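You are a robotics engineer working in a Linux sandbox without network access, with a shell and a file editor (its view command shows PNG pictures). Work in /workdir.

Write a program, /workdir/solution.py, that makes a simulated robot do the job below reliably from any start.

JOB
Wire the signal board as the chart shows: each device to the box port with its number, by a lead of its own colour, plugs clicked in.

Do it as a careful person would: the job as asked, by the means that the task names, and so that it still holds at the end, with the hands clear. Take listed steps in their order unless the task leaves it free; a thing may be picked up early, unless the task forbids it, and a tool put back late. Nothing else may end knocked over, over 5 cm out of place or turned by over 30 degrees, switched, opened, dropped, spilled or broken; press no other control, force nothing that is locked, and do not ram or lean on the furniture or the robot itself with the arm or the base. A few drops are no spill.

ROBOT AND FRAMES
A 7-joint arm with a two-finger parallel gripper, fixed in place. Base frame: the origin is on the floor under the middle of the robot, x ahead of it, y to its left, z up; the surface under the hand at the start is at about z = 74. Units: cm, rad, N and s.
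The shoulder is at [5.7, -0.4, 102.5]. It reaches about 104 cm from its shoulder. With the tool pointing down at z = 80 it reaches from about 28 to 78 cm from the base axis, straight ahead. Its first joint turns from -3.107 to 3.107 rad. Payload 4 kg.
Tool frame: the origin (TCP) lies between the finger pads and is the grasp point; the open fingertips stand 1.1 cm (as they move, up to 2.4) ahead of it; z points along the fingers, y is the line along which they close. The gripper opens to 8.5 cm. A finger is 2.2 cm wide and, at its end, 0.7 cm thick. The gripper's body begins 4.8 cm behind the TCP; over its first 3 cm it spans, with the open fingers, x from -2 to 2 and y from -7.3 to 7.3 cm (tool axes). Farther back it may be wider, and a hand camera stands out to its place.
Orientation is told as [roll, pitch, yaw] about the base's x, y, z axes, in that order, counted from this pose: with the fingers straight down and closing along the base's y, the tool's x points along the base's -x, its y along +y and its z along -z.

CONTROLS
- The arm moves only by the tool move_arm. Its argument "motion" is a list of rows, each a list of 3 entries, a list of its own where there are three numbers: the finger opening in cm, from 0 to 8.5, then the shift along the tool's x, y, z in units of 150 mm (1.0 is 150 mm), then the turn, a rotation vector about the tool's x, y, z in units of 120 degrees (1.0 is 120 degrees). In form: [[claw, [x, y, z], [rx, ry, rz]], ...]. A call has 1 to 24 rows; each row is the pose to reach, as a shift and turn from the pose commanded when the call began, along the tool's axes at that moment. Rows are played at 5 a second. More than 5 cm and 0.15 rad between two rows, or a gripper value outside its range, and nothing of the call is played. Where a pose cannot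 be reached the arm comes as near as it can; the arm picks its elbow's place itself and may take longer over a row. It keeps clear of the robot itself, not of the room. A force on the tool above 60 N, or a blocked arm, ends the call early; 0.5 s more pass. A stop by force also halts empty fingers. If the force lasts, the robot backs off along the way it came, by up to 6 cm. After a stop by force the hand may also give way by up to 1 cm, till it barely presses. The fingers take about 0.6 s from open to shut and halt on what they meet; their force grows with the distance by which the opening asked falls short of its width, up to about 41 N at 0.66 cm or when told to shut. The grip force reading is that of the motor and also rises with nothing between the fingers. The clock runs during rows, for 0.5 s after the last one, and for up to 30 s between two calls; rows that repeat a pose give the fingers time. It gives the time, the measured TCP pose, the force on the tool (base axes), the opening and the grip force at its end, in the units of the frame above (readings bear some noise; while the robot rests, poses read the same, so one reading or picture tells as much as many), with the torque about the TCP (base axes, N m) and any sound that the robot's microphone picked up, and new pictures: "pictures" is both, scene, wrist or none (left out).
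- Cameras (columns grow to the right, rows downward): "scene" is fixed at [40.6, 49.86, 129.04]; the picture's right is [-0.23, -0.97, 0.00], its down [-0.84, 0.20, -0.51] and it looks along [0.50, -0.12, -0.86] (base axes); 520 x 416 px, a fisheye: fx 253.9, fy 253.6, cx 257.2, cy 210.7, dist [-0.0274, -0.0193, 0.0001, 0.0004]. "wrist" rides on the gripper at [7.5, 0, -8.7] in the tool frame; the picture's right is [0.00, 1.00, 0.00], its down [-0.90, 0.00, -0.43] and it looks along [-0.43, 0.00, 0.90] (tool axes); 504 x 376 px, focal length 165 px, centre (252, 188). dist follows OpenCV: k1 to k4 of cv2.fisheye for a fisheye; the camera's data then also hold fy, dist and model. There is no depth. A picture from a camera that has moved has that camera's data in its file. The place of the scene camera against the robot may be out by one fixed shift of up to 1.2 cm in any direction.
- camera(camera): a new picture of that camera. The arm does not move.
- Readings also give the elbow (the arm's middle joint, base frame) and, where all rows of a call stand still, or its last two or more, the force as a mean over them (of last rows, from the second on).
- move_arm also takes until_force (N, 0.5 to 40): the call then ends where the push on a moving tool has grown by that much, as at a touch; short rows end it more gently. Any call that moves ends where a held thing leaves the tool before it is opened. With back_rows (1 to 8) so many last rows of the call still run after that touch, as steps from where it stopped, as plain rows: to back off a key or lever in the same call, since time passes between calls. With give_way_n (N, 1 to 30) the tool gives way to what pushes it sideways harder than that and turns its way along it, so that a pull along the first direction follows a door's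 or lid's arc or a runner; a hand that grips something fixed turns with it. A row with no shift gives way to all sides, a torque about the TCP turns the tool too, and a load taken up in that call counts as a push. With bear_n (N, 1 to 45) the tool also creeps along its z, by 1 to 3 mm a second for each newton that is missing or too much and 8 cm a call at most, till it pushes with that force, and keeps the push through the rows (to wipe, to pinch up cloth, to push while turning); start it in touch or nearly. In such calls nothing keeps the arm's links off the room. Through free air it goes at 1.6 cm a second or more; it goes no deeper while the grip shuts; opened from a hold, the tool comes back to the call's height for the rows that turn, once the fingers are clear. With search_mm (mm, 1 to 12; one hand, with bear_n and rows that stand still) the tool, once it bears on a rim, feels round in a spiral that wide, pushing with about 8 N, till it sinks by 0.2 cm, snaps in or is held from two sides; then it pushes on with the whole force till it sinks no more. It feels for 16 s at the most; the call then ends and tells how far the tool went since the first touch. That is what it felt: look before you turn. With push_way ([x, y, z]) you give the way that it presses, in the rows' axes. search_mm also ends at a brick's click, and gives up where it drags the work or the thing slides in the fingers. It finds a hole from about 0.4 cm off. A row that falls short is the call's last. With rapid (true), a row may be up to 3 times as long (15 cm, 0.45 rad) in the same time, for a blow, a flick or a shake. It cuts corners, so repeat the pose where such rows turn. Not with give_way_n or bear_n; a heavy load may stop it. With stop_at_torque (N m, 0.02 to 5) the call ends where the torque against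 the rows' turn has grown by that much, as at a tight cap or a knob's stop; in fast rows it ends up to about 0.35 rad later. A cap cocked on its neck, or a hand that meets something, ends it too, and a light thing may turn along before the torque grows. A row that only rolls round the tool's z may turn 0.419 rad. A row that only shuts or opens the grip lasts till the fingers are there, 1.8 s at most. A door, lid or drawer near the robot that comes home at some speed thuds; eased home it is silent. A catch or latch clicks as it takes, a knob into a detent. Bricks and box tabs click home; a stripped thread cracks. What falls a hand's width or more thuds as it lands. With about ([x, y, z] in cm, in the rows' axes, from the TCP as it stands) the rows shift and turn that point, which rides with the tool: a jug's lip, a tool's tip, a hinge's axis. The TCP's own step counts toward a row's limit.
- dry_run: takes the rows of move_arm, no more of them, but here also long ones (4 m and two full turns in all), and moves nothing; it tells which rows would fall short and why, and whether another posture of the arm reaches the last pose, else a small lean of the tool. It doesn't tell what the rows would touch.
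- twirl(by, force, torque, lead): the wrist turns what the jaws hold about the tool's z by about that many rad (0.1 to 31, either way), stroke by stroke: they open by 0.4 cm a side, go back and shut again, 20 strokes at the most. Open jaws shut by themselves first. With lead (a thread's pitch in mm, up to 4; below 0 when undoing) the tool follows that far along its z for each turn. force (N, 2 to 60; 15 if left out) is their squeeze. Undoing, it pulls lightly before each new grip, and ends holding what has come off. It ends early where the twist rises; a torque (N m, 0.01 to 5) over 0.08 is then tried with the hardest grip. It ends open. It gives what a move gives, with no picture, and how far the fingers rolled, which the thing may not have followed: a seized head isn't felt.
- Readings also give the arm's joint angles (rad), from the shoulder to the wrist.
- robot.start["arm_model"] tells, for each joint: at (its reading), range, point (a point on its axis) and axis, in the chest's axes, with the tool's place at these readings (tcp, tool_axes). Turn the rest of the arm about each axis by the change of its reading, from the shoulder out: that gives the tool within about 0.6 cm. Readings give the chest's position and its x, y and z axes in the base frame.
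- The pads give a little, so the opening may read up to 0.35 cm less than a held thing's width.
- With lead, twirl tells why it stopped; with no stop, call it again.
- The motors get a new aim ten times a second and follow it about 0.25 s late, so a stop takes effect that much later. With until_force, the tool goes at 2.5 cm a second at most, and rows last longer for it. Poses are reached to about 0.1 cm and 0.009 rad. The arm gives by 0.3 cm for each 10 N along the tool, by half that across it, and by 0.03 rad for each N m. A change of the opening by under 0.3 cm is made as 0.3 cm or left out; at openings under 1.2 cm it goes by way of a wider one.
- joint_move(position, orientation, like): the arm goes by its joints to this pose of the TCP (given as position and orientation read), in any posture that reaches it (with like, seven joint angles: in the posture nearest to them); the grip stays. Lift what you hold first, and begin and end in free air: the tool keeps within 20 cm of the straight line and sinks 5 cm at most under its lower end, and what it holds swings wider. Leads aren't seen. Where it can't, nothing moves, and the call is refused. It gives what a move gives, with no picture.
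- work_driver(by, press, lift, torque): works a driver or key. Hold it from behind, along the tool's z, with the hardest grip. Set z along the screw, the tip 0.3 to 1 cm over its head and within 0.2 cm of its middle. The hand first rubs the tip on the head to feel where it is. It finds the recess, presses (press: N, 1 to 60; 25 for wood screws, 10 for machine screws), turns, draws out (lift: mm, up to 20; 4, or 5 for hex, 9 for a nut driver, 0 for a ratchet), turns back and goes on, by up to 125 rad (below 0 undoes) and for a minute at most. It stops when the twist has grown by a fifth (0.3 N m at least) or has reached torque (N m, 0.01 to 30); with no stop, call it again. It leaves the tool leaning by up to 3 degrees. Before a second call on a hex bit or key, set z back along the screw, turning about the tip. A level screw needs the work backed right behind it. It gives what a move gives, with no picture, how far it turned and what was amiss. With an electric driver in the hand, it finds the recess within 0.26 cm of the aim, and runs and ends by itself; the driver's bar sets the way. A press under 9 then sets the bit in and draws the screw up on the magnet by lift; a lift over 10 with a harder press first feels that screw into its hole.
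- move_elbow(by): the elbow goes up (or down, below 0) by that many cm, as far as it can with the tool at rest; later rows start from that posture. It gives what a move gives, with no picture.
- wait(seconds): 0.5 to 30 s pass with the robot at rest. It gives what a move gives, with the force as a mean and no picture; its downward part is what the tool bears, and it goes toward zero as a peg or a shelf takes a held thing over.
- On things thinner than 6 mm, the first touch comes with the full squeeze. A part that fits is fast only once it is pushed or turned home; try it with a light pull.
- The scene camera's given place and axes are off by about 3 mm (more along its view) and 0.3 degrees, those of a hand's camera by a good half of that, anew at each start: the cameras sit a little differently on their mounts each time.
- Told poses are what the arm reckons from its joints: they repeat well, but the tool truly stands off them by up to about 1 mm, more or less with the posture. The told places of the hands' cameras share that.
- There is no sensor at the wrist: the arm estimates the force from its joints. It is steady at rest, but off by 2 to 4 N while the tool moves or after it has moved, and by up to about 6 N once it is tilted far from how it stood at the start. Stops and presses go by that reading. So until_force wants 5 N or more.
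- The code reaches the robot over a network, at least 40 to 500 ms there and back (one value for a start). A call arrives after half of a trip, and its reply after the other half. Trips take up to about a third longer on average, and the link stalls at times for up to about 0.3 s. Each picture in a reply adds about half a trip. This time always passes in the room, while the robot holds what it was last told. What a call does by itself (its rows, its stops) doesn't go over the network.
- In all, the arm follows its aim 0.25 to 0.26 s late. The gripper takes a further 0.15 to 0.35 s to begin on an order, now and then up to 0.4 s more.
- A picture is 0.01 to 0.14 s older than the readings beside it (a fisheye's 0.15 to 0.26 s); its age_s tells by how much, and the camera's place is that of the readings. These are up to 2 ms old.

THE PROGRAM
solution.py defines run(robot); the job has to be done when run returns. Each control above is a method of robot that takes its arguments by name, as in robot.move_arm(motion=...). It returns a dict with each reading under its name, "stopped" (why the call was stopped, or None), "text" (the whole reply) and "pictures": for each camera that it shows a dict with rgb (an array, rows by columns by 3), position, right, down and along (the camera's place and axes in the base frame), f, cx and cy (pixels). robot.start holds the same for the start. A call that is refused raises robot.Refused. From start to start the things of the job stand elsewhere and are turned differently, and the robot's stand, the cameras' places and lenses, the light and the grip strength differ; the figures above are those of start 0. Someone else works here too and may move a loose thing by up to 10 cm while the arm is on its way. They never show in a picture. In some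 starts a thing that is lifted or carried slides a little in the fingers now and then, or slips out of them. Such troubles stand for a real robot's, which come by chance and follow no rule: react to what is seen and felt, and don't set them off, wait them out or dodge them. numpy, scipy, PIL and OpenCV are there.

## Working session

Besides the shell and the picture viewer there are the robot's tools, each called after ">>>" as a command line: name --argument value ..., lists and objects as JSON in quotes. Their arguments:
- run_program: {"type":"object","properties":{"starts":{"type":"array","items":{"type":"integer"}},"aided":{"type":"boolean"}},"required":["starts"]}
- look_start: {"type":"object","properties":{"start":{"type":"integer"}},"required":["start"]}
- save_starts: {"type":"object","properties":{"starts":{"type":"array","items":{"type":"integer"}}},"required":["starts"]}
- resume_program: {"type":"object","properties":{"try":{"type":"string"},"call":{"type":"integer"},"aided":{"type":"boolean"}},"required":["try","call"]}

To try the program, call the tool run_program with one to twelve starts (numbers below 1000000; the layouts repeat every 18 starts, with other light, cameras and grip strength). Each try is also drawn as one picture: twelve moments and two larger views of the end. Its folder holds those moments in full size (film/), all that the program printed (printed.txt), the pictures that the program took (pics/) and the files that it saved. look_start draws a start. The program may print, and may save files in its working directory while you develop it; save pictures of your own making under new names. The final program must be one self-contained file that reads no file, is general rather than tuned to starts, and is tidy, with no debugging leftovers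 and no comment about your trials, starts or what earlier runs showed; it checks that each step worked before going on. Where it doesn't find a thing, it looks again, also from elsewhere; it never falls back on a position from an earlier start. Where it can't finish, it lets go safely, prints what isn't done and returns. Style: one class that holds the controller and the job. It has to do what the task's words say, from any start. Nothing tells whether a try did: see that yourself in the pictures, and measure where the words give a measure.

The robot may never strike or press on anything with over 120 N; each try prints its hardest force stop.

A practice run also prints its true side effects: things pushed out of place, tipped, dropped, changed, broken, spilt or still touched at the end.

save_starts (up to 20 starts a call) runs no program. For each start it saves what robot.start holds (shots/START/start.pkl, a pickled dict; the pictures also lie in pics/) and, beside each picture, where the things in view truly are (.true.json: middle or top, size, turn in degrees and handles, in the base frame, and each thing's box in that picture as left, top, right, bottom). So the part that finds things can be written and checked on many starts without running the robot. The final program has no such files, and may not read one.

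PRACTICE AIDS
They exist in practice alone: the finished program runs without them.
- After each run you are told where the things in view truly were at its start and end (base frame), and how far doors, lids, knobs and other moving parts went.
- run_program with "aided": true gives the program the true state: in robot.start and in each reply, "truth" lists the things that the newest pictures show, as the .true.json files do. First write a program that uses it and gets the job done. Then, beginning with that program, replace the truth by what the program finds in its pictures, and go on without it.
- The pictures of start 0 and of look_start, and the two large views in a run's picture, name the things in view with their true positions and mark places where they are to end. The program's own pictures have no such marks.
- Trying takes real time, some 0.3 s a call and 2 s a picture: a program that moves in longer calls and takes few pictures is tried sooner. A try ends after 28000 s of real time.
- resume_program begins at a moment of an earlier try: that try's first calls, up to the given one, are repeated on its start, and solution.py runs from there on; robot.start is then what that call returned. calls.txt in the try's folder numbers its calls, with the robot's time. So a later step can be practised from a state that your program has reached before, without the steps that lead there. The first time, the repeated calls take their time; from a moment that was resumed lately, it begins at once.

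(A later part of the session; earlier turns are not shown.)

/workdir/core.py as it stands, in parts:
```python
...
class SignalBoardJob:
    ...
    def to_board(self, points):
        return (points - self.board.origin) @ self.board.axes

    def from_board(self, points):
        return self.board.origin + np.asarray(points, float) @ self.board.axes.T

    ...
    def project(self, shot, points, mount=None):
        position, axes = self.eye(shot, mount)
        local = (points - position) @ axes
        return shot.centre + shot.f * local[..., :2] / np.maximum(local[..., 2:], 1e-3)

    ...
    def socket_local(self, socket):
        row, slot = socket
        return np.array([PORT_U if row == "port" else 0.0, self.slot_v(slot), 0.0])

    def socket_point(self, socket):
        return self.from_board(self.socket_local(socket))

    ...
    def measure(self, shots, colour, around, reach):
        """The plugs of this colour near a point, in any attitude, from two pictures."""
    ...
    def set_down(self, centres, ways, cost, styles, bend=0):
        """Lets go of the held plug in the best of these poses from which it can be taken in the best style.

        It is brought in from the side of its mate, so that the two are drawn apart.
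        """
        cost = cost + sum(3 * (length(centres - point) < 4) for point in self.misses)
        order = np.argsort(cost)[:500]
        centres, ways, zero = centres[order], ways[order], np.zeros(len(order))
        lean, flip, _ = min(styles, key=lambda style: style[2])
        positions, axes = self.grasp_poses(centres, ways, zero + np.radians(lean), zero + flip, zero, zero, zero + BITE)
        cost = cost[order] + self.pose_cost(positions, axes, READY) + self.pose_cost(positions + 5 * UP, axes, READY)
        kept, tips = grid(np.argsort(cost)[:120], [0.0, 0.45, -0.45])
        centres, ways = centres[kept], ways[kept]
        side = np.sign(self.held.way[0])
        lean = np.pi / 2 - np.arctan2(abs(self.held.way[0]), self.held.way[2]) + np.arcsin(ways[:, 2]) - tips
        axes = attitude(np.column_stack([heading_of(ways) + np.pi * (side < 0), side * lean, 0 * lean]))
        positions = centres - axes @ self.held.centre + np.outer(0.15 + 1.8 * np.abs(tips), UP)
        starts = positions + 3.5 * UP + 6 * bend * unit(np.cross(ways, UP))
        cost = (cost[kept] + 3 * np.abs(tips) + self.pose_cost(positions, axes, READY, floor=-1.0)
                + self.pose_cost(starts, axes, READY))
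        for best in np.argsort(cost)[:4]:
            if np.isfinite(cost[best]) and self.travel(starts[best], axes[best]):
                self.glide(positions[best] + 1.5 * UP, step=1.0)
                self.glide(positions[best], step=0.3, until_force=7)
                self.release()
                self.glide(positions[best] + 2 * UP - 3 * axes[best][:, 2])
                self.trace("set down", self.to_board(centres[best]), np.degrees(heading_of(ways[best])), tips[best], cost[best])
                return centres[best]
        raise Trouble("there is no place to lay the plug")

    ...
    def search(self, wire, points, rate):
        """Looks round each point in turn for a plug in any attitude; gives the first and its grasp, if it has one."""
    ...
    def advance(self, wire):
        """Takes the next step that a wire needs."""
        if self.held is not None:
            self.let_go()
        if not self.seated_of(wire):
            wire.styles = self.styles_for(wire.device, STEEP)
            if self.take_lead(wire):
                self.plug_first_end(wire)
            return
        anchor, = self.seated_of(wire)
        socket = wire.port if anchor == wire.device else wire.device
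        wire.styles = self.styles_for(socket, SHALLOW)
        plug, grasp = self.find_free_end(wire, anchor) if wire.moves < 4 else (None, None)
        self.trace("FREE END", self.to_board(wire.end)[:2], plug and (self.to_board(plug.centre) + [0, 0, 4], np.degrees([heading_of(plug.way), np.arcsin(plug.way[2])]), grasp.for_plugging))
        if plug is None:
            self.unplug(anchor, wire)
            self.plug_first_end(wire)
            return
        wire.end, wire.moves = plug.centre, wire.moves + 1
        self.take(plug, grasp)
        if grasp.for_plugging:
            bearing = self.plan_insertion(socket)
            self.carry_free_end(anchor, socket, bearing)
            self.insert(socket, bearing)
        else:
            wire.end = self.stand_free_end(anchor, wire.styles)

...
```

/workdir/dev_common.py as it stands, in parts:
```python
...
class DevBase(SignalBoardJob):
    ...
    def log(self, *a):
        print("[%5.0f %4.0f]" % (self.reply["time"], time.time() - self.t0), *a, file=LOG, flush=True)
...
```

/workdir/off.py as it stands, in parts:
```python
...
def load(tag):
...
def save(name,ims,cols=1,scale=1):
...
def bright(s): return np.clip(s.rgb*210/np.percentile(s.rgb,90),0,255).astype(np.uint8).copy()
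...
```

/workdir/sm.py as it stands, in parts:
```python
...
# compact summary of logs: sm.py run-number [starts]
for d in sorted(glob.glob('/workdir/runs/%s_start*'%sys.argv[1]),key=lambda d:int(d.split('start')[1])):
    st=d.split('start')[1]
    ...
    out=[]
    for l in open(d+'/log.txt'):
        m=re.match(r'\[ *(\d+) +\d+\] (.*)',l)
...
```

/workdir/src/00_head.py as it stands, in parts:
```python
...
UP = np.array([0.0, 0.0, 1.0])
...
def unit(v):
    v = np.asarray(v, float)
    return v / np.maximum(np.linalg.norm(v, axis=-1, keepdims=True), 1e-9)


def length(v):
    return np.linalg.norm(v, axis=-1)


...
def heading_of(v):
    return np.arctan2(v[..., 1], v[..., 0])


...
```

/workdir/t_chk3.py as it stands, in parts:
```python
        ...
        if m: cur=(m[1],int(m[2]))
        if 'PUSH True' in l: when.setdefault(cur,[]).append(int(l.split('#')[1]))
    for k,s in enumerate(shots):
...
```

```bash
cd /workdir; python3 sm.py 044
```

```text
== start 18 
 w0@26/56s pick d1:1/3 B(-10.2 11 h131 p-22) p0:2/3 
 w1@78/176s pick e d3:1/2 B(-6.9 -6 h177 p-41) p1:1/3 
 w2@129/295s pick(crude) e set e d0:1/3 B(-9.8 13 h144 p-24) p2:2/3 
 w3@201/452s pick e e set e d2:1/2 B(-7.1 -0 h173 p-39) p3:1/3 
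 w4@271/614s pick d4:1/2 B(-7.2 18 h133 p-35) p4:2/3 
 w5@324/734s e pick d6:1/2 B(-6.9 -19 h-178 p-22) p5:1/3 
 w6@373/845s pick d8:1/2 B(-7.6 -23 h157 p-24) p6:1/3 
 w7@422/956s pick(crude) set set d5:1/3 B(-6.6 -12 h179 p-44) p7:1/2 
 w8@504/1138s pick(crude) set e d7:1/4 B(-1.9 -20 h-160 p-26) p8:1/4 looked #74 END 18
== start 19 
 w0@27/56s pick set d1:1/3 B:none#16 unseen bend -1.0 #16 HEARD pop call 80 d1:1/3 B(-10.5 12 h110 p0) p0:1/3 
 w1@119/275s pick(crude) e set d3:1/3 B(-7.0 -5 h169 p-41) p1:2/3 
 w2@190/429s pick d0:1/3 B(-6.8 10 h155 p-42) p2:1/3 
 w3@244/553s pick(crude) set d2:1/2 B(-6.9 -0 h169 p-41) p3:1/2 
 w4@309/697s pick d4:1/2 B:none#62 unseen bend -1.0 #62 HEARD pop call 381 d4:1/2 B:none#74 B(  3.3  -8.2  3.7 h 153 p-69) HEARD pop call 425 e d4:1/3 B(-6.5 -10 h171 p-13)crude set B(-9.9 -9 h-98 p-5) MET !fingers met something beside plug#78 B(-9.7 -9 h-100 p-5)crude set B(-9.3 -3 h-104 p-6) p4:1(s-0.28)/10 NOCLICK p4:1(s-0.28)/10 NOCLICK p4:1(s-0.28)/10 NOCLICK p4:1(s-0.28)/10 NOCLICK !plug did not click in#82 set B:none#82 unseen bend -1.0 #82 HEARD pop call 569 d4:1/2 B:none#84 unseen bend -1.0 #84 HEARD pop call 594 d4:1/3 B(-7.9 -3 h-131 p-24) p4:1/3 
 w5@631/1357s pick(crude) e set d6:1/2 B(-7.2 -19 h171 p-7)crude set B:none#96 unseen bend -0.0 #96 HEARD pop call 702 d6:1/3 B(-8.0 -16 h43 p0)crude set B(-16.4 -12 h144 p17) p5:18/4 
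 w6@800/1718s pick e d8:6/8 B(-6.9 -24 h163 p-24) p6:1/3 
 w7@866/1852s pick d5:1/2 B(-7.9 -8 h137 p-33) p7:1/3 
 w8@916/1964s pick(crude) set set e set d7:1/2 B(-1.2 -20 h-145 p-24) p8:1/3 looked #136 END 18
== start 20 
 w0@26/66s pick d1:1/2 B:none#31 unseen bend -1.0 #31 HEARD pop call 97 d1:1/3 B(-7.9 4 h155 p-24) p0:2/3 SNAG 6.5 [-4.7 -2.5 -0.2] #33 HEARD pop call 138 EMPTY ('device', 1) #34 looked #35 B(5.6 12 h-101 p3)crude set B:none#47 unseen bend -1.0 #47 HEARD pop call 182 d1:1/3 B(-10.1 9 h-145 p-25) p0:1/3 SNAG 6.5 [-4.   3.1  0. ] #49 SNAG 11.0 [-8.9  0.2  0.9] #49 
 w1@224/547s e pick d3:1/2 B(-7.1 -7 h-176 p-42) p1:1/3 
 w2@279/692s pick d0:1/2 B:none#79 unseen bend -1.0 #79 HEARD pop call 352 d0:1/3 B(-9.8 11 h161 p-30) p2:2/3 
 w3@392/962s pick(crude) set d2:1/2 B(-6.5 -2 h172 p-22)crude set B:none#91 unseen bend -1.0 #91 HEARD pop call 462 d2:1/2 B(-8.0 1 h132 p-16) p3:3/2 
 w4@502/1252s pick d4:1/2 e B(-6.8 10 h-165 p-34) !socket cannot be reached#98 set B(-10.8 10 h-175 p-31) p4:1/3 
 w5@569/1415s e pick(crude) set d6:1/2 B(-6.7 -18 h171 p-21) p5:1/2 
 w6@634/1579s pick d8:3/3 B(-7.9 -25 h164 p-24) p6:2/3 
 w7@692/1718s pick(crude) set drawn d5:1/2 B(-6.9 5 h-175 p-47) p7:3/4 
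 w8@783/1941s pick(crude) set MET !fingers met something beside plug#131 play failed: [ 55.59 -26.62  85.37] [-1.08  0.77 -0.35  1.77 -0.89  0.58  2.01] ['stopped in row 4: the held t !t tool; commanded pose is now measured one#133 d7:1/2 B(-8.9 -9 h-145 p-28) p8:1/3 looked #146 END 18
== start 21 
 w0@26/53s pick d1:1/3 B(-8.6 12 h125 p-21) p0:1/3 
 w1@75/161s pick(crude) set set d3:1/2 B(-6.3 -6 h-174 p-46) p1:1/3 
 w2@160/345s pick(crude) set d0:1/2 B(-7.0 10 h156 p-39) p2:1/2 
 w3@226/490s pick(crude) set e d2:1/2 B:none#54 unseen bend -0.0 #54 HEARD pop call 309 d2:1/2 B(-6.6 8 h143 p-39)crude set B(-7.2 7 h138 p-36) p3:1/3 
 w4@365/777s pick(crude) set set d4:2/4 B:none#87 B( -5.8  10.6  1.4 h 170 p-23) HEARD pop call 470 d4:1/3 B(-6.7 6 h-156 p-42) p4:1/3 
 w5@507/1043s pick e e d6:1/3 B(-7.1 -17 h163 p-41) p5:1/2 
 w6@557/1150s pick d8:4/2 B(-7.0 -25 h168 p-24) p6:1/3 
 w7@612/1259s pick d5:1/3 B(-6.6 -13 h169 p-47) p7:1/3 
 w8@664/1370s pick MET !fingers met something beside plug#107 d7:1/2 B(-7.8 -6 h-155 p-34) p8:1/3 e looked #117 END 18
== start 22 
 w0@26/59s pick play failed: [35.58 27.27 89.48] [ 1.42  0.7   0.52  1.66  0.21  1.2  -2.23] ['stopped in row 7: the held thin !t tool; commanded pose is now measured one#11 d1:1/3 B(-10.5 19 h-150 p-25) p0:2/3 
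 w1@98/220s pick d3:1/3 B(-7.0 -8 h-167 p-41) p1:1/2 
 w2@148/344s pick(crude) set d0:1/3 B(-6.6 11 h156 p-37)crude set B(-10.1 17 h131 p-18) p2:1/2 
 w3@229/537s pick(crude) set d2:1/4 B:none#59 unseen bend -1.0 #59 HEARD pop call 322 d2:1/4 B(-8.2 -1 h166 p-30) p3:2/6 
 w4@366/850s pick e e play failed: [34.77 13.76 90.74] [-0.76  0.48 -0.63  2.3  -0.79  0.73  2.4 ] ['stopped in row 6: the held thin !t tool; commanded pose is now measured one#64 MET !fingers met something beside plug#69 set d4:1/2 B(-7.5 9 h-146 p-37) p4:1/3 
 w5@464/1076s pick e d6:1/2 B(-7.0 -17 h166 p-41) p5:7/2 
 w6@526/1220s pick e HEARD thud call 541 play failed: [ 55.44 -19.52  98.78] [-0.74  0.73 -0.34  1.09 -0.16  1.5   1.97] ['stopped in row 9: the held t !t tool; commanded pose is now measured one#84 d8:1/2 B(-11.1 -6 h-179 p-29) p6:1/4 
 w7@599/1388s pick MET !fingers met something beside plug#94 e d5:1/2 e B(-6.1 -14 h166 p-44)crude set B(-10.9 -15 h-175 p-16) p7:1/3 
 w8@679/1577s pick(crude) set play failed: [ 58.42 -20.65  79.65] [-1.17  1.15 -0.67  1.46 -0.38  0.82  2.  ] ['stopped in row 4: the held t !plug slipped out of fingers#108 d7:1/8 B:none#125 unseen bend 1.0 #125 HEARD pop call 778 HEARD pop call 779 d7:1/2 EMPTY ('device', 8) #126 looked #131 e e B:none#151 unseen bend 1.0 #151 HEARD pop call 851 d7:2/2 B(-6.2 -2 h-175 p-23)crude set B(-10.0 -2 h173 p0)crude set B:none#157 unseen bend 1.0 #157 HEARD pop call 909 d7:1/2 B(-11.0 6 h153 p-26) p8:1/6 B(-8.7 -6 h163 p-8)crude e set B(-9.5 -0 h167 p0)crude set B(-11.0 -1 h-174 p7)crude set B(-10.7 -7 h154 p0)crude set B:none#169 unseen bend 1.0 #169 HEARD pop call 1016 HEARD pop call 1017 d8:1/3 EMPTY ('device', 7) #170 EMPTY ('device', 8) #171 looked #175 HEARD pop call 1054 !a plug was heard to come out#182 EMPTY ('device', 0) #189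 looked #194 B:none#212 B(  9.0  -8.4  6.0 h   0 p-90) MET !fingers met something beside plug#212 play failed: [52.37 17.08 85.5 ] [0.91 0.62 0.23 2.02 1.15 0.58 0.87] ['stopped in row 5: the held thing left  e B(8.1 10 h125 p-24)crude !fingers did not close on plug alone#222 e B:none#242 B(  9.0  -8.5  6.0 h  90 p-87) MET !fingers met something beside plug#242 play failed: [53.17 16.64 83.49] [ 0.72  0.67 -0.01  2.02  1.34  0.69  0.71] ['stopped in row 3: the held thin B:none#262 B(  9.0  -8.5  6.0 h  90 p-85) MET !fingers met something beside plug#262 B:none#282 B(  9.0  -8.5  6.0 h  90 p-86) MET !fingers met something beside plug#282 play failed: [53.22 16.64 83.57] [0.9  0.68 0.25 2.02 1.19 0.54 0.82] ['stopped in row 3: the held thing left  B:none#302 B(  9.0  -8.5  6.0 h  90 p-86) MET !fingers met something beside plug#302 e B:none#322 B(  9.0  -8.5  6.0 h  90 p-86) MET !fingers met something beside plug#322 play failed: [53.22 16.56 83.31] [ 0.69  0.68 -0.04  2.01  1.33  0.7   0.73] ['stopped in row 3: the held thin e B:none#342 B(  9.0  -8.5  6.0 h  90 p-86) MET !fingers met something beside plug#342 STOPPED
== start 23 e 
 w0@27/58s pick(crude) set d1:1/3 B(-8.1 7 h134 p-30) p0:2/3 
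 w1@95/208s pick(crude) set d3:1/3 B(-6.9 3 h118 p-29)crude MET !fingers met something beside plug#24 B:none#26 unseen bend -1.0 #26 HEARD pop call 160 d3:1/2 B(-7.7 3 h124 p-24)crude set B(-9.4 6 h116 p-14) p1:20(s0.27)/8 
 w2@257/526s pick(crude) drawn e d0:1/3 B(-6.9 9 h167 p-42) p2:2/3 
 w3@329/674s pick(crude) drawn set d2:1/2 e B(-6.8 9 h130 p-33)crude set B(-9.2 8 h129 p-22) p3:1/3 
 w4@429/890s pick d4:1/2 B(-15.6 5 h-162 p2) p4:18/10 NOCLICK p4:2/8 
 w5@546/1109s pick d6:1/3 B(-10.6 1 h-163 p-25) p5:2/3 
 w6@600/1222s pick e d8:1/3 B(-7.4 -26 h174 p-18) p6:2/3 
 w7@653/1332s pick(crude) set set e e d5:1/2 B(-7.8 -7 h153 p-37) p7:2/3 
 w8@753/1531s pick(crude) set e d7:7/2 B(-2.9 -25 h-153 p-5) p8:1/3 looked #103 END 18
== start 24 
 w0@26/57s pick d1:1/3 B(-8.2 4 h168 p-35) p0:2/3 
 w1@77/178s pick e MET !fingers met something beside plug#16 d3:1/3 B(-10.7 14 h-170 p-22) p1:1/3 
 w2@137/312s pick(crude) e set d0:1/3 e B(-10.7 11 h140 p-25) p2:2/3 
 w3@212/497s pick d2:1/3 B:none#51 unseen bend -1.0 #51 HEARD pop call 286 d2:1/4 B:none#71 unseen bend -1.0 #71 HEARD pop call 347 d2:1/3 B:none#89 unseen bend -1.0 #89 HEARD pop call 403 d2:1/4 B:none#109 unseen bend -1.0 #109 HEARD pop call 464 d2:1/3 B:none#129 unseen bend -1.0 #129 HEARD pop call 524 d2:1/3 B(-9.0 5 h154 p-32) p3:2/3 
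 w4@564/1225s pick e d4:1/3 e B:none#154 unseen bend -1.0 #154 HEARD pop call 640 d4:1/3 B(-7.5 -5 h153 p-28) p4:2/3 
 w5@681/1464s pick(crude) pick d6:1/6 B:none#182 unseen bend -1.0 #182 HEARD pop call 763 d6:1/2 B(-7.9 -9 h119 p-29) p5:2/3 
 w6@803/1725s pick(crude) drawn set d8:1/3 B(-6.3 -26 h170 p-8) p6:2/3 
 w7@891/1917s pick(crude) set set drawn d5:1/3 B(-7.4 -13 h169 p-45) p7:2/3 
 w8@994/2136s pick d7:11/8 B(-6.6 -3 h-169 p-31) p8:1/3 looked #222 END 18
== start 25 
 w0@26/53s pick(crude) set d7:1/3 B(-11.5 -15 h-117 p0) p8:1/8 
 w1@98/211s pick pick d5:1/3 B(-8.0 4 h-169 p-37) p7:2/3 
 w2@157/328s pick(crude) set d8:1/3 B(-6.5 -12 h-141 p-43) p6:1/3 
 w3@226/482s pick(crude) drawn set d6:1/3 B(-6.5 -18 h-178 p-51) e p5:1/3 
 w4@312/663s pick d4:1/4 B(-7.2 4 h18 p23) !plug has turned in fingers#49 set B(-9.1 -3 h-141 p0) p4:1/3 SNAG 6.5 [-3.6 -0.9 -3.8] #51 
 w5@390/836s pick(crude) pick(crude) pick(crude) set d2:1/3 B(-8.6 16 h-156 p-32) p3:2/3 
 w6@472/1008s pick(crude) set e d0:1/3 B:none#91 B(-20.4   6.6 -2.8 h 172 p-51) HEARD pop call 563 d0:1/3 B:none#105 B(-19.7  10.8 -1.5 h 158 p-41) HEARD pop call 611 d0:1/3 B:none#123 B(-19.7   8.8 -1.4 h 165 p-40) HEARD pop call 666 d0:1/6 B:none#141 B(-19.6  11.2 -1.3 h 159 p-38) HEARD pop call 724 d0:1/3 B:none#159 B(-19.6  11.6 -1.3 h 157 p-37) HEARD pop call 779 d0:1/3 B:none#179 B(-19.6  10.4 -1.3 h 159 p-38) HEARD pop call 838 d0:1/4 B:none#197 B(-19.7   7.4 -1.3 h 171 p-38) HEARD pop call 895 d0:1/6 B:none#217 B(-19.8   9.9 -1.5 h 161 p-41) HEARD pop call 957 d0:1/3 B:none#235 B(-20.0   8.1 -1.7 h 164 p-43) HEARD pop call 1013 d0:1/8 B:none#255 B(-20.5   8.1 -3.1 h 168 p-53) HEARD pop call 1077 d0:1/3 STOPPED
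== start 26 
 w0@26/57s pick d1:1/3 B(-8.8 8 h135 p-25) MET !fingers met something beside plug#13 B(-8.8 8 h134 p-25)crude set B(-9.6 14 h118 p-19) p0:2/3 
 w1@101/216s pick(crude) set d3:1/2 B(-6.8 -6 h177 p-23) p1:3/3 
 w2@173/370s pick d0:6(s0.29)/4 B(-6.7 9 h167 p-42) p2:1/3 
 w3@240/515s pick(crude) set d2:5/3 B(-8.1 9 h127 p-28)crude set B(-9.3 8 h127 p-22)crude set B(-9.4 8 h128 p-25)crude set B(-9.5 8 h128 p-20)crude set B:none#44 unseen bend -1.0 #44 HEARD pop call 355 d2:1/3 B(-7.0 -2 h176 p-10)crude set B(-10.0 8 h132 p-20)crude set B(-8.7 9 h122 p-23)crude set B(-9.2 10 h118 p-15) p3:1/3 
 w4@434/914s pick d4:1/3 B(-9.7 8 h-151 p-24)crude set B(-10.3 10 h72 p2) p4:1/3 
 w5@500/1065s pick(crude) set set d6:2/3 B(0.8 -25 h-85 p1)crude set B(-10.6 -19 h-145 p-6) p5:1/3 
 w6@636/1335s pick d8:1/3 B(-9.4 -24 h158 p-18) p6:2/3 
 w7@689/1447s pick d5:1/4 B(-6.8 -11 h138 p-38) p7:2/3 
 w8@746/1574s pick(crude) set set d7:1/3 B(-6.7 -8 h-162 p-42) p8:1/8 looked #125 END 18
== start 27 
 w0@26/54s pick d1:1/3 B(-8.7 4 h164 p-29) p0:1/2 
 w1@74/161s pick e d3:1/3 B(-6.5 -7 h-173 p-22)crude set B(-9.8 0 h160 p-24) p1:1/3 
 w2@185/372s pick(crude) set e d0:1/3 B(-6.7 12 h149 p-39) p2:1/3 
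 w3@253/525s pick(crude) e set e d2:1/3 B(-1.0 -6 h11 p17)crude !fingers did not close on plug alone#38 e B:none#52 unseen bend -1.0 #52 HEARD pop call 348 d2:3/2 B(-7.7 0 h166 p-37) p3:2/3 
 w4@437/874s pick(crude) set d4:1/2 B(-9.5 7 h-146 p-27) p4:2/3 
 w5@506/1014s pick d6:1/2 B(-5.9 -19 h-175 p-22)crude set B(-9.7 -13 h164 p-28) p5:2/3 
 w6@572/1153s pick d8:1/2 B(-7.0 -27 h174 p-24) p6:1/2 
 w7@620/1257s pick d5:1/4 B(-6.2 -10 h158 p-44) p7:1/3 
 w8@672/1373s pick(crude) set e set d7:1/2 B(0.3 -20 h-156 p-28) p8:1/3 looked #98 END 18
== start 28 
 w0@26/54s pick d1:1/3 B(-12.9 5 h164 p-18) p0:2/3 
 w1@78/166s pick e d3:1/3 B(-7.0 3 h117 p-27) p1:3/3 
 w2@137/298s pick d0:1/3 B(-6.9 9 h163 p-41) p2:1/3 SNAG 6.5 [-5.7  4.2  0.1] #23 
 w3@192/427s pick(crude) set d2:8/8 B(-10.3 7 h139 p-22) p3:2/3 
 w4@284/616s pick d4:1/3 B(-6.9 13 h170 p-42) p4:3/3 
 w5@341/742s pick set d6:1/2 B(-7.7 -18 h172 p-16) p5:1/2 
 w6@407/886s pick pick(crude) e d8:1/3 B(-7.2 -26 h172 p-24) p6:1/3 
 w7@464/1008s pick(crude) set set d5:1/3 B(-7.6 -11 h159 p-39) p7:1/3 
 w8@546/1178s pick(crude) e set set e e d7:1/3 B(-7.0 -13 h-121 p-23)crude e set B(-8.1 -14 h-125 p-19) p8:1/3 looked #84 END 18
== start 33 
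 w0@26/56s pick(crude) set d1:1/3 B(-9.4 -0 h170 p-25) p0:1/4 
 w1@93/214s pick(crude) set d3:1/3 B(-6.4 -7 h-175 p-25)crude set B(-7.2 -6 h-176 p-25) p1:2/3 
 w2@177/393s pick d0:1/4 B:none#49 unseen bend 1.0 #49 HEARD pop call 252 e d0:1/3 B(-5.5 23 h99 p-21) p2:2/3 
 w3@292/627s pick pick(crude) set !plug did not click in#60 set !plug did not click in#65 set !plug did not click in#70 set !plug did not click in#75 set d2:4/10 NOCLICK !plug did not click in#80 set d2:2/4 B(0.2 -0 h-109 p0)crude set B(-13.1 18 h123 p-20) p3:2/3 
 w4@999/1952s pick d4:1/3 B(-9.1 8 h-150 p-24) p4:2/3 
 w5@1052/2066s pick(crude) e set d6:3/3 e e B:none#124 unseen bend 1.0 #124 HEARD pop call 1153 d6:1/3 B(0.1 -10 h-90 p-11)crude MET !fingers met something beside plug#136 e B(2.3 -10 h-14 p8)crude e set B(-11.2 -16 h-105 p-15) p5:2/3 
 w6@1239/2448s pick(crude) set set d8:1/3 e e B:none#171 unseen bend 1.0 #171 HEARD pop call 1347 d8:1/3 B(-6.6 -13 h-146 p-40) p6:1/4 
 w7@1385/2750s pick(crude) set d5:1/4 B(-8.7 -15 h162 p-49) p7:2/4 
 w8@1459/2915s pick pick(crude) set e e !there is no way to device#190 set !plug did not click in#196 set !plug did not click in#201 set !plug did not click in#206 set STOPPED
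```

```bash
cd /workdir; cat > bn.py <<'E'
# bn.py run: where the missed free ends were
from off import *
import re
def lead_state(T,A):
    for t in T or []:
        if "lead" in t["name"]:
            c=np.array(t["corners"])
            for cc in (c,c[::-1]):
                if length(cc[0]-A)<3.6:
                    ps=[p for p in T if "plug" in p["name"] and length(np.array(p["centre"])-cc[-1])<3.2]
                    ps.sort(key=lambda p:abs(length(np.array(p["centre"])-cc[-1])-2.67))
                    return cc,(np.array(ps[0]["centre"]) if ps else None)
    return None,None
ims=[]
for d in sorted(glob.glob('runs/%s_start*'%sys.argv[1]),key=lambda d:int(d.split('start')[1])):
    st=d.split('start')[1]
    if len(sys.argv)>2 and st not in sys.argv[2:]: continue
    j,shots,D=load(d[5:]); slot=None; n=0
    for l in open(d+'/log.txt'):
        m=re.search(r"insertion \('device', (\d)\) (\S+)",l)
        if m: slot=int(m[1]); bearing=m[2]
        if 'PUSH True' in l or 'set down' in l: first=int(l.split('#')[-1])+1; kind='set' if 'set down' in l else 'land'
        if 'FREE END' in l and '] None' in l:
            last=int(l.split('#')[-1]); A=j.socket_point(('device',slot))+2.1*UP; txt='unseen'
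            if last<first: print(st,'#%d'%last,'moves used up'); continue
            for k in range(first,last+1):
                cc,B=lead_state(shots[k].truth,A)
                if cc is not None:
                    s=j.socket_local(('device',slot))-[0,0,4]
                    if B is None: txt='tail %s'%(j.to_board(cc[-1])-s).round(0); continue
                    w=unit(B-cc[-1]); txt='B %s h%d p%d'%((j.to_board(B)-s).round(1),np.degrees(heading_of(w)),np.degrees(np.arcsin(w[2]))); break
            print(st,'#%d-%d'%(first,last),kind,'d%d'%slot,'bearing',bearing,l.split('bend')[1].split()[0],l.split('FREE END')[1].split('None')[0],txt)
            if n<3:
                im=bright(shots[first+1])[:280].copy(); cv2.putText(im,'%s#%d'%(st,first+1),(5,20),0,0.6,(255,0,255),2); ims.append(im)
            n+=1
save('s',ims[:20],4,0.75)
E
python3 bn.py 044
```

```text
19 #15-16 land d1 bearing 90.0 -1.0  [-8.6  9.6]  unseen
19 #43-62 land d4 bearing 150.0 -1.0  [-8.6 -9. ]  unseen
19 #63-74 land d4 bearing 150.0 -1.0  [-10.1  -6. ]  B [ 3.1 -8.1  3.3] h153 p-69
19 #82 moves used up
19 #83-84 land d4 bearing 150.0 -1.0  [-10.6 -11. ]  unseen
19 #95-96 set d6 bearing 140.0 -0.0  [-10.43 -14.87]  unseen
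20 #12-31 land d1 bearing 90.0 -1.0  [-8.6  9.6]  unseen
20 #46-47 set d1 bearing 90.0 -1.0  [-10.45  21.24]  unseen
20 #60-79 land d0 bearing 145.0 -1.0  [-8.6  8.8]  unseen
20 #90-91 set d2 bearing 145.0 -1.0  [-11.77   9.17]  unseen
21 #39-54 land d2 bearing 155.0 -0.0  [-9.5 -2.6]  unseen
21 #70-87 land d4 bearing -90.0 1.0  [-8.6 11. ]  B [-6.2 10.7  1.3] h170 p-23
22 #40-59 land d2 bearing 145.0 -1.0  [-8.6 -0.6]  unseen
22 #112-125 land d7 bearing -150.0 1.0  [-8.6  0.4]  unseen
22 #126-151 land d7 bearing -35.0 1.0  [-10.1  -3.6]  unseen
22 #156-157 set d7 bearing -90.0 1.0  [-10.12 -15.74]  unseen
22 #169 moves used up
22 #170-212 land d8 bearing 115.0 -1.0  [-0.  16.8]  unseen
22 #170-242 land d8 bearing 115.0 -1.0  [8.13 9.51]  unseen
22 #170-262 land d8 bearing 115.0 -1.0  [8.13 9.51]  unseen
22 #170-282 land d8 bearing 115.0 -1.0  [8.13 9.51]  unseen
22 #170-302 land d8 bearing 115.0 -1.0  [8.13 9.51]  unseen
22 #170-322 land d8 bearing 115.0 -1.0  [8.13 9.51]  unseen
22 #170-342 land d8 bearing 115.0 -1.0  [8.13 9.51]  unseen
23 #23-26 land d3 bearing 120.0 -1.0  [-6.87  2.56]  unseen
24 #32-51 land d2 bearing 160.0 -1.0  [-8.6  4.4]  unseen
24 #52-71 land d2 bearing 160.0 -1.0  [-10.1   6.4]  unseen
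24 #72-89 land d2 bearing 160.0 -1.0  [-10.6   4.4]  unseen
24 #90-109 land d2 bearing 160.0 -1.0  [-10.6   6.4]  unseen
24 #110-129 land d2 bearing 160.0 -1.0  [-10.6   4.4]  unseen
24 #135-154 land d4 bearing 150.0 -1.0  [-8.6 -9. ]  unseen
24 #163-182 land d6 bearing 140.0 -1.0  [ -8.6 -17.4]  unseen
25 #72-91 land d0 bearing -120.0 1.0  [-8.6 25.8]  B [-20.7   6.6  -3.1] h172 p-51
25 #92-105 land d0 bearing -120.0 1.0  [-5.9 29.8]  B [-20.   10.9  -1.8] h158 p-41
25 #106-123 land d0 bearing -120.0 1.0  [-5.1 26.8]  B [-20.1   9.   -1.7] h162 p-38
25 #124-141 land d0 bearing -120.0 1.0  [-5.1 26.8]  B [-20.   11.3  -1.6] h159 p-38
25 #142-159 land d0 bearing -120.0 1.0  [-5.1 27.8]  B [-19.9  11.7  -1.6] h156 p-39
25 #160-179 land d0 bearing -120.0 1.0  [-5.1 25.8]  B [-20.   10.5  -1.6] h159 p-38
25 #180-197 land d0 bearing -120.0 1.0  [-5.1 27.8]  B [-20.4   7.1  -2.4] h169 p-47
25 #198-217 land d0 bearing -120.0 1.0  [-5.1 25.8]  B [-20.1  10.   -1.8] h158 p-41
25 #218-235 land d0 bearing -120.0 1.0  [-5.1 27.8]  B [-20.4   8.2  -2.3] h166 p-45
25 #236-255 land d0 bearing -120.0 1.0  [-5.1 25.8]  B [-20.8   8.1  -3.4] h168 p-53
26 #44 moves used up
27 #35-52 land d2 bearing 150.0 -1.0  [-0.96 -6.38]  unseen
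33 #30-49 land d0 bearing 150.0 1.0  [-10.4  16.8]  unseen
33 #105-124 land d6 bearing -95.0 1.0  [-8.6  0.6]  B [-20.3   2.7  -8.1] h168 p-78
33 #152-171 land d8 bearing -100.0 1.0  [-8.6 -7.8]  unseen
```

View /workdir/v/s.png

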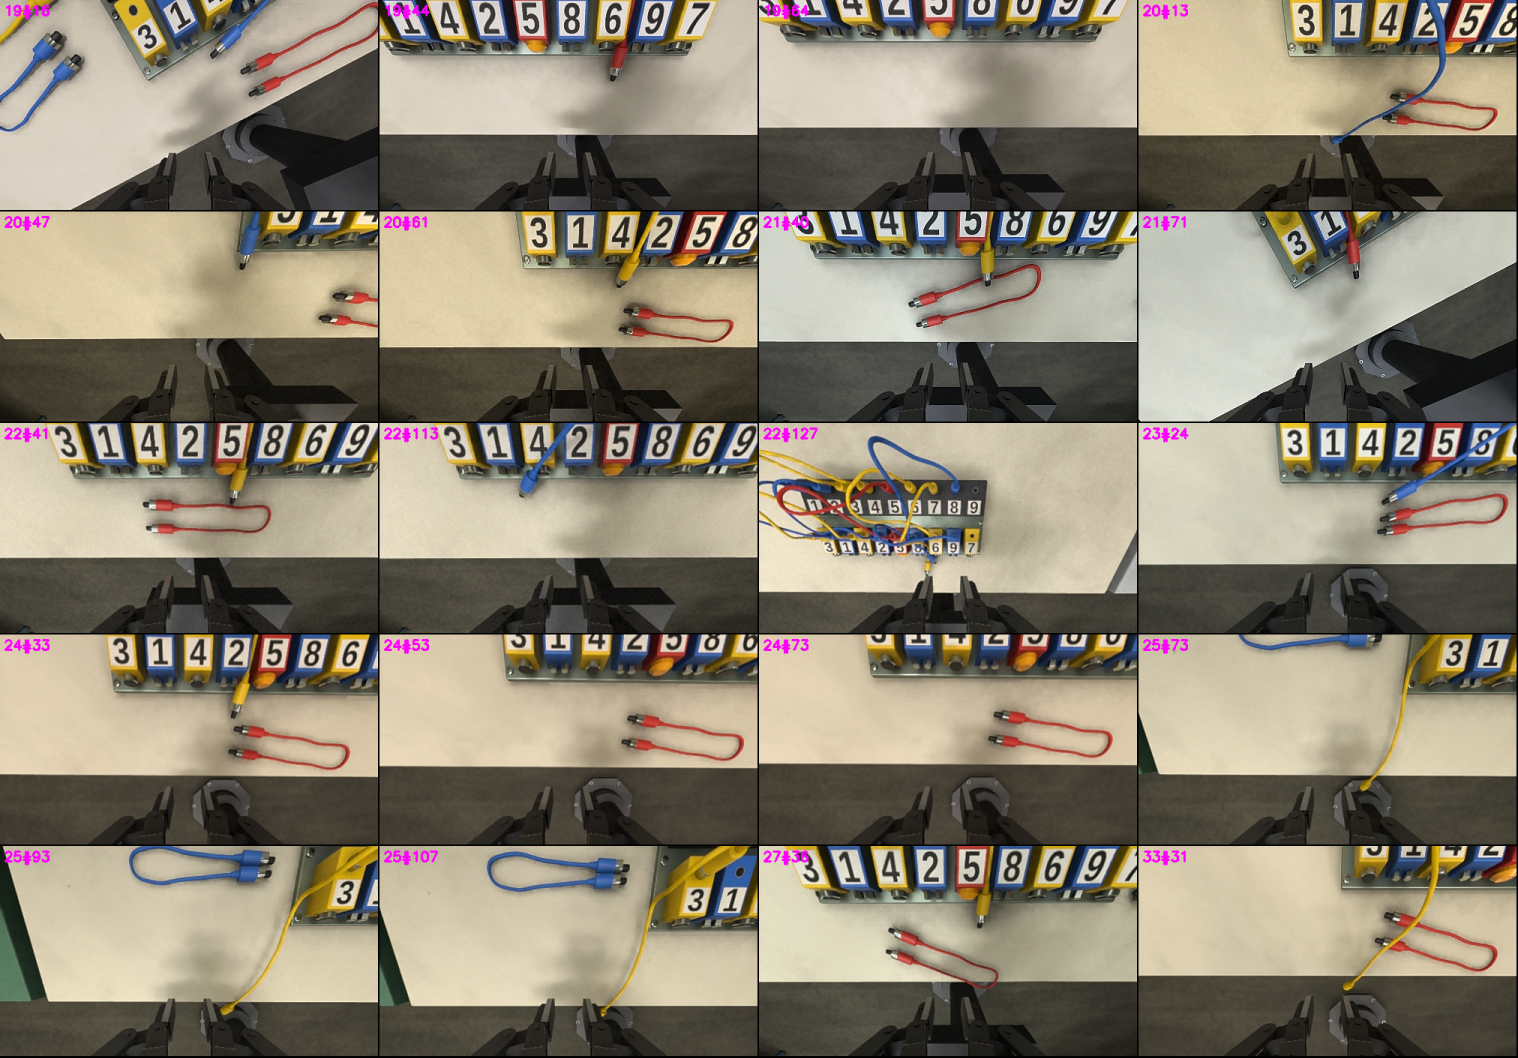

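```bash
cd /workdir; grep -h -B3 "FREE END.*None" runs/044_start19/log.txt runs/044_start2[0-4]/log.txt | grep -v "PECKS\|PUSH\|^--" | cut -c1-130 | head -60; cat > t_m.py <<'E'
from off import *
ims=[]
for tag,k,col in [('19',43,'red'),('20',60,'yellow'),('21',39,'yellow'),('21',70,'red'),('22',40,'yellow'),('22',112,'blue'),('24',32,'yellow'),('27',35,'yellow')]:
    j,shots,D=load('044_start'+tag); j.seated=set()
    T=[t for s in shots[k:k+2] for t in s.truth or [] if col+' plug' in t['name']]
    pts=[j.to_board(np.array(t['centre']))+[0,0,4] for t in T]; c=[t for t,p in zip(T,pts) if p[0]<-2 and abs(p[1])<23]
    print(tag,k,[(j.to_board(np.array(t['centre']))+[0,0,4]).round(1) for t in c][:1])
    around=np.array(c[0]['centre']) if c else j.from_board([-8.6,0,-3])
    for p in j.measure(shots[k:k+2],col,around,8): print('   ',j.to_board(p.centre)+[0,0,4],p.way,p.score)
    for s in shots[k:k+2]:
        im=bright(s); x,y=j.project(s,around).astype(int); im=cv2.copyMakeBorder(im,60,60,60,60,0)[max(y,0):max(y,0)+120,x:x+120].copy(); ims.append(im)
save('s',ims,8,1.55)
E
python3 t_m.py
```

```text
[  171  183] measured [-6.74  7.37  1.27] [100.22 -18.23] 0.94 #16
[  171  183] FREE END [-8.6  9.6] None | unseen bend -1.0 #16
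[  729  661] hanging #42
[  812  730] FREE END [-8.6 -9. ] None | unseen bend -1.0 #62
[  897  799] measured [ 3.34 -8.26  3.75] [151.34 -71.86] 0.89 #74
[  897  799] FREE END [-10.1  -6. ] None | B(  3.3  -8.2  3.7 h 153 p-69) via (10 -2 16)(11 -5 17) bend -1.0 #74
[ 1187 1066] TROUBLE the plug did not click in #82
[ 1202 1086] set down [-10.26   4.77  -2.52] 155.02 0.0 3.33 #82
[ 1202 1086] FREE END [-10.26   4.77] None | unseen bend -1.0 #82
[ 1262 1137] measured [-7.02 -4.03  1.41] [-118.52  -26.11] 0.93 #84
[ 1262 1138] FREE END [-10.6 -11. ] None | unseen bend -1.0 #84
[ 1488 1342] grip 1.55 37.2 [-1.57  0.08  1.49] [0.91 0.   0.42] [25.    0.    0.    0.62  1.3   2.9   3.19] [171.58  17.36   0.11
[ 1507 1367] set down [-10.43 -14.87  -2.52] -148.23 0.0 0.66 #94
[ 1515 1373] measured [ -7.4  -13.85   0.8 ] [-58.1   0. ] 0.95 #96
[ 1515 1373] FREE END [-10.43 -14.87] None | unseen bend -0.0 #96
[  219  206] measured [ 2.05 25.23  0.8 ] [-93.27   0.  ] 0.91 #31
[  219  206] measured [ 5.41 25.02  0.8 ] [-93.7   0. ] 0.87 #31
[  219  206] FREE END [-8.6  9.6] None | unseen bend -1.0 #31
[  406  377] grip 1.52 44.5 [-0.04 -0.01  2.08] [-1.   -0.01  0.  ] [0.   0.   0.   0.4  0.   2.9  1.81] [78.7  -3.72  0.17] #45
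[  420  389] set down [-10.45  21.24  -2.52] 147.5 0.0 3.21 #45
[  426  394] measured [-4.87 19.28  2.1 ] [-172.95  -38.07] 0.98 #47
[  426  394] FREE END [-10.45  21.24] None | unseen bend -1.0 #47
[  843  728] measured [ 8.98 26.93  0.8 ] [-93.26  -0.  ] 0.92 #79
[  843  728] FREE END [-8.6  8.8] None | unseen bend -1.0 #79
[ 1099  909] grip 1.55 44.5 [-0.66 -0.03  2.15] [ 0.91 -0.    0.42] [ 25.     0.   -20.     0.4    0.     2.9    2.93] [-179.6    
[ 1123  932] set down [-11.77   9.17  -2.52] 154.85 0.0 1.64 #89
[ 1132  939] measured [-7.14  8.23  1.07] [ 62.9  -10.13] 0.98 #91
[ 1132  940] FREE END [-11.77   9.17] None | unseen bend -1.0 #91
[  569  519] elbow [-0.47  0.49 -1.36  1.54  0.45  1.47  0.67] -> [-0.05  0.23 -0.58  1.55  0.09  1.37  1.04] [-0.02  0.05  0.  ] 
[  644  593] FREE END [-9.5 -2.6] None | unseen bend -0.0 #54
[  875  795] hanging #69
[  954  874] FREE END [-8.6 11. ] None | B( -5.8  10.6  1.4 h 170 p-23) via (-0 0 8)(5 11 12) bend 1.0 #87
[  622  524] hanging #39
[  728  628] FREE END [-8.6 -0.6] None | unseen bend -1.0 #59
[ 1682 1360] hanging #111
[ 1775 1446] FREE END [-8.6  0.4] None | unseen bend 1.0 #125
[ 1840 1503] looked #131
[ 1870 1523] elbow [-1.18  0.74 -1.01  2.04  0.44  0.74  0.49] -> [-0.74  0.51 -0.3   2.06 -0.24  0.7   1.19] [-0.07  0.05 -0.04] 
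[ 1895 1539] elbow [-1.36  0.73 -0.81  1.87  0.38  1.03  1.41] -> [-1.    0.58 -0.24  1.89 -0.    0.97  1.81] [0.03 0.01 0.01] 2.8
[ 1918 1557] FREE END [-10.1  -3.6] None | unseen bend 1.0 #151
[ 2028 1641] grip 1.51 30.6 [ 0.04 -0.02  1.99] [ 1. -0.  0.] [0.   0.   9.   0.35 0.   2.9  1.88] [173.3    0.11   9.11] #155
[ 2050 1663] set down [-10.12 -15.74  -2.52] -162.73 -0.45 3.91 #155
[ 2058 1670] measured [ -6.33 -14.71   0.8 ] [-95.71  -0.  ] 0.95 #157
[ 2058 1670] FREE END [-10.12 -15.74] None | unseen bend 1.0 #157
[ 2284 1825] closing #169
[ 2286 1826] grip 1.51 30.8 [0.02 0.02 2.08] [ 1. -0.  0.] [0.   0.   9.   0.35 0.   2.9  1.87] [154.5   -0.     8.88] #169
[ 2297 1837] set down [-10.25   0.4   -2.52] 155.6 -0.45 3.07 #169
[ 2297 1837] FREE END [-10.25   0.4 ] None | unseen bend 1.0 #169
[ 2402 1952] TROUBLE a plug was heard to come out #182
[ 2425 1965] EMPTY ('device', 0) #189
[ 2438 1973] looked #194
[ 2508 2017] FREE END [-0.  16.8] None | B(  9.0  -8.4  6.0 h   0 p-90) via (10 3 15)(13 2 14) bend -1.0 #212
[ 2586 2076] grip 0.0 23.9 [ 0.   -0.01  1.92] [ 0.91  0.   -0.42] [-25.     0.   -20.     0.9    0.     2.9   10.21] [113.48 -47.
[ 2586 2076] TROUBLE the fingers did not close on the plug alone #222
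[ 2676 2134] elbow [ 1.57  0.63  0.97  2.04 -0.52  0.7  -0.83] -> [ 1.14  0.48  0.32  2.03  0.08  0.61 -1.42] [-0.01 -0.01  0.01] 
[ 2678 2137] FREE END [8.13 9.51] None | B(  9.0  -8.5  6.0 h  90 p-87) via (10 3 14)(13 2 13) bend -1.0 #242
[ 2693 2147] MET [-0.18  0.47  0.28] [-0.65  0.38  0.66] [-0.6  0.7  1.1] [-3.8  5.   5.1] None 0 call 1202 #242
[ 2693 2147] TROUBLE the fingers met something beside the plug #242
[ 2696 2151] play failed: [53.17 16.64 83.49] [ 0.72  0.67 -0.01  2.02  1.34  0.69  0.71] ['stopped in row 3: the held thing left 
[ 2786 2212] FREE END [8.13 9.51] None | B(  9.0  -8.5  6.0 h  90 p-85) via (10 3 14)(13 1 13) bend -1.0 #262
19 43 [array([ -6.2, -10.3,   1.3])]
20 60 []
21 39 [array([-6.2, -2.7,  1.5])]
21 70 [array([-6.2, 10.7,  1.3])]
22 40 [array([-6.2, -2. ,  1.3])]
22 112 []
24 32 []
27 35 [array([-6.1, -2.2,  1.4])]
```

View /workdir/v/s.png

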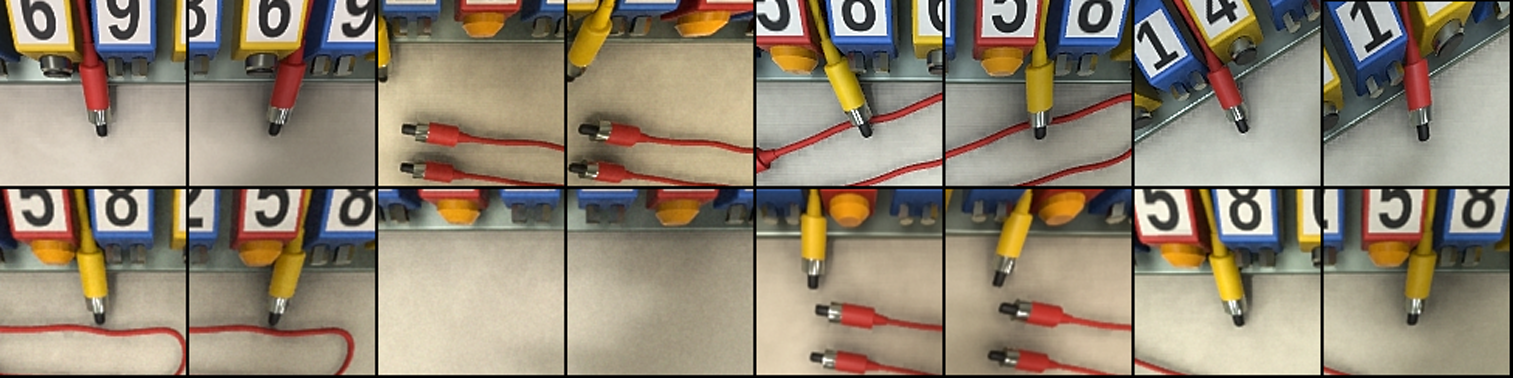

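```bash
cd /workdir; grep -n "CHECKPOINT w3" -A42 runs/044_start33/log.txt | cut -c1-230; grep -n "CHECKPOINT w8" -A40 runs/044_start33/log.txt | cut -c1-230 | grep -v measured | tail -22
```

```text
83:[  627  550] CHECKPOINT w3 call 292
84-[  627  552] insertion ('device', 2) 145.0 3.24 #51
85-[  632  555] chosen yellow [-19.75  20.8   -3.2 ] 120.0 True 0 #52
86-[  642  567] chosen yellow [ 9.08 26.99 -3.2 ] -90.18 False -1.0 #55
87-[  649  574] measured [ 9.05 26.97  0.8 ] [-90.36  -0.  ] 0.92 #57
88-[  649  574] measured [12.42 26.98  0.8 ] [-90.54  -0.  ] 0.87 #57
89-[  662  579] closing #57
90-[  664  580] grip 1.55 39.0 [ 0.82 -0.02  2.26] [-0.85 -0.41  0.33] [-25.    24.    -9.     0.35   0.     2.9    3.65] [109.81 -24.69  -9.91] #57
91-[  675  592] set down [ 0.1 27.  -3.2] -40.0 0.0 3.57 #57
92-[  675  593] insertion ('device', 2) 145.0 3.24 #57
93-[  685  604] measured [ 6.94 31.42  0.8 ] [-34.91  -0.  ] 1.0 #60
94-[  685  604] measured [ 0.09 26.63  0.8 ] [-55.97  -0.  ] 1.0 #60
95-[  697  609] closing #60
96-[  699  610] grip 1.55 38.6 [-0.53 -0.04  1.93] [ 0.64 -0.    0.76] [50.    0.    0.    0.62 -0.1   2.9   0.31] [-56.01  49.9   -0.23] #60
97-[  700  612] insertion ('device', 2) 145.0 3.09 #60
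98-[  713  623] hanging #60
99-[  790  710] pecks -0.08 [-0.18, -0.04, 0.02, -0.02, -0.03, -0.03, 0.01, -0.01, -0.01, -0.02, -0.01, 0.0, 0.0, 0.0, 0.0, -0.0, 0.0, -0.0, -0.01, -0.01, 0.0] #60
100-[  826  761] pecks -0.08 [-0.1, 0.01, 0.05, 0.01, -0.01, -0.09, -0.01, 0.01, 0.05] #60
101-[  861  806] pecks -0.08 [-0.11, 0.0, -0.13, 0.01, 0.03, 0.03, 0.04, 0.01, 0.11] #60
102-[  861  806] TROUBLE the plug did not click in #60
103-[  884  830] set down [ -8.9 -27.   -3.2] -80.0 0.0 5.84 #60
104-[  884  831] insertion ('device', 2) 145.0 3.24 #60
105-[  902  847] measured [ -8.47 -26.51   0.8 ] [-94.14  -0.  ] 0.96 #65
106-[  915  853] closing #65
107-[  917  854] grip 1.52 39.3 [-0.56 -0.01  1.87] [0.64 0.   0.77] [50.    0.    0.    0.62 -0.1   2.9   0.37] [-93.94  50.19  -0.17] #65
108-[  918  856] insertion ('device', 2) 145.0 3.14 #65
109-[  932  867] hanging #65
110-[ 1008  970] pecks -0.06 [-0.04, -0.05, 0.07, -0.05, 0.05, 0.05, 0.05, -0.01, 0.1, 0.01, 0.03, 0.07, 0.06, 0.05, 0.11, -0.01, 0.0, 0.1, 0.11, -0.0, 0.12] #65
111-[ 1042 1019] pecks -0.06 [-0.03, -0.02, 0.04, 0.03, 0.02, 0.06, 0.06, 0.01, 0.1] #65
112-[ 1078 1072] pecks -0.06 [-0.03, -0.08, 0.05, -0.1, -0.09, 0.05, 0.05, -0.01, 0.05] #65
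113-[ 1078 1072] TROUBLE the plug did not click in #65
114-[ 1102 1096] set down [ -8.9 -27.   -3.2] -80.0 0.0 5.84 #65
115-[ 1102 1097] insertion ('device', 2) 145.0 3.24 #65
116-[ 1116 1110] measured [ -8.5  -26.45   0.8 ] [-81.6  -0. ] 0.96 #70
117-[ 1127 1115] closing #70
118-[ 1129 1116] grip 1.55 38.5 [-0.57 -0.02  1.91] [ 0.64 -0.    0.77] [50.    0.    0.    0.62 -0.1   2.9   0.32] [-81.28  50.02  -0.52] #70
119-[ 1130 1118] insertion ('device', 2) 145.0 3.09 #70
120-[ 1144 1131] hanging #70
121-[ 1219 1245] pecks -0.08 [-0.01, 0.03, 0.09, 0.04, 0.02, -0.01, 0.06, 0.04, 0.09, 0.02, 0.02, 0.08, 0.1, 0.03, 0.09, 0.01, 0.01, 0.11, 0.12, 0.02, 0.09] #70
122-[ 1254 1296] pecks -0.08 [-0.04, -0.08, 0.05, 0.02, 0.0, 0.05, 0.05, 0.01, 0.08] #70
123-[ 1254 1296] TROUBLE the plug did not click in #70
124-[ 1278 1322] set down [ -8.9 -27.   -3.2] -80.0 0.0 5.84 #70
125-[ 1278 1322] insertion ('device', 2) 145.0 3.24 #70
311-[ 3022 2991] set down [ -8.9 -27.   -3.2] -80.0 0.0 6.44 #190
312-[ 3022 2991] insertion ('device', 7) 170.0 6.03 #190
314-[ 3050 3007] closing #196
315-[ 3051 3008] grip 1.52 38.7 [-0.48 -0.06  1.68] [ 0.47 -0.    0.88] [62.    0.    0.    0.62 -0.1   2.9   0.63] [-78.3   50.48  -0.4 ] #196
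316-[ 3053 3009] insertion ('device', 7) 145.0 4.44 #196
317-[ 3066 3020] hanging #196
318-[ 3143 3114] pecks -0.06 [-0.06, -0.01, -0.06, -0.02, -0.01, -0.12, -0.14, 0.01, 0.02, -0.02, 0.02, 0.02, 0.01, 0.02, 0.02, 0.0, 0.02, 0.0, 0.02, -0.02, 0.02] #196
319-[ 3179 3158] pecks -0.06 [-0.07, 0.03, 0.04, 0.02, 0.04, 0.04, 0.03, 0.01, 0.04] #196
320-[ 3214 3201] pecks -0.06 [-0.1, -0.02, -0.03, -0.03, 0.05, -0.07, 0.07, -0.01, 0.06] #196
321-[ 3214 3201] TROUBLE the plug did not click in #196
322-[ 3237 3223] set down [ -8.9 -30.   -3.2] -80.0 0.0 5.19 #196
323-[ 3237 3224] insertion ('device', 7) 170.0 6.03 #196
325-[ 3265 3239] closing #201
326-[ 3266 3240] grip 1.55 38.3 [-0.59  0.03  1.67] [0.47 0.   0.88] [62.    0.    0.    0.62 -0.1   2.9   0.73] [-87.24  62.22   0.11] #201
327-[ 3268 3241] insertion ('device', 7) 145.0 4.47 #201
328-[ 3281 3251] hanging #201
329-[ 3357 3334] pecks -0.09 [-0.04, 0.01, -0.02, 0.01, 0.05, -0.08, -0.06, 0.02, 0.07, 0.02, 0.01, 0.08, 0.1, 0.01, 0.08, 0.02, 0.03, 0.06, 0.09, 0.01, 0.06] #201
330-[ 3392 3381] pecks -0.09 [-0.03, 0.02, 0.02, -0.0, 0.04, -0.08, -0.01, -0.01, 0.08] #201
331-[ 3429 3427] pecks -0.09 [-0.15, -0.03, 0.03, -0.04, 0.01, -0.03, 0.02, -0.02, 0.07] #201
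332-[ 3429 3427] TROUBLE the plug did not click in #201
333-[ 3452 3450] set down [ -8.9 -30.   -3.2] -80.0 0.0 5.11 #201
334-[ 3452 3450] insertion ('device', 7) 170.0 6.03 #201
```

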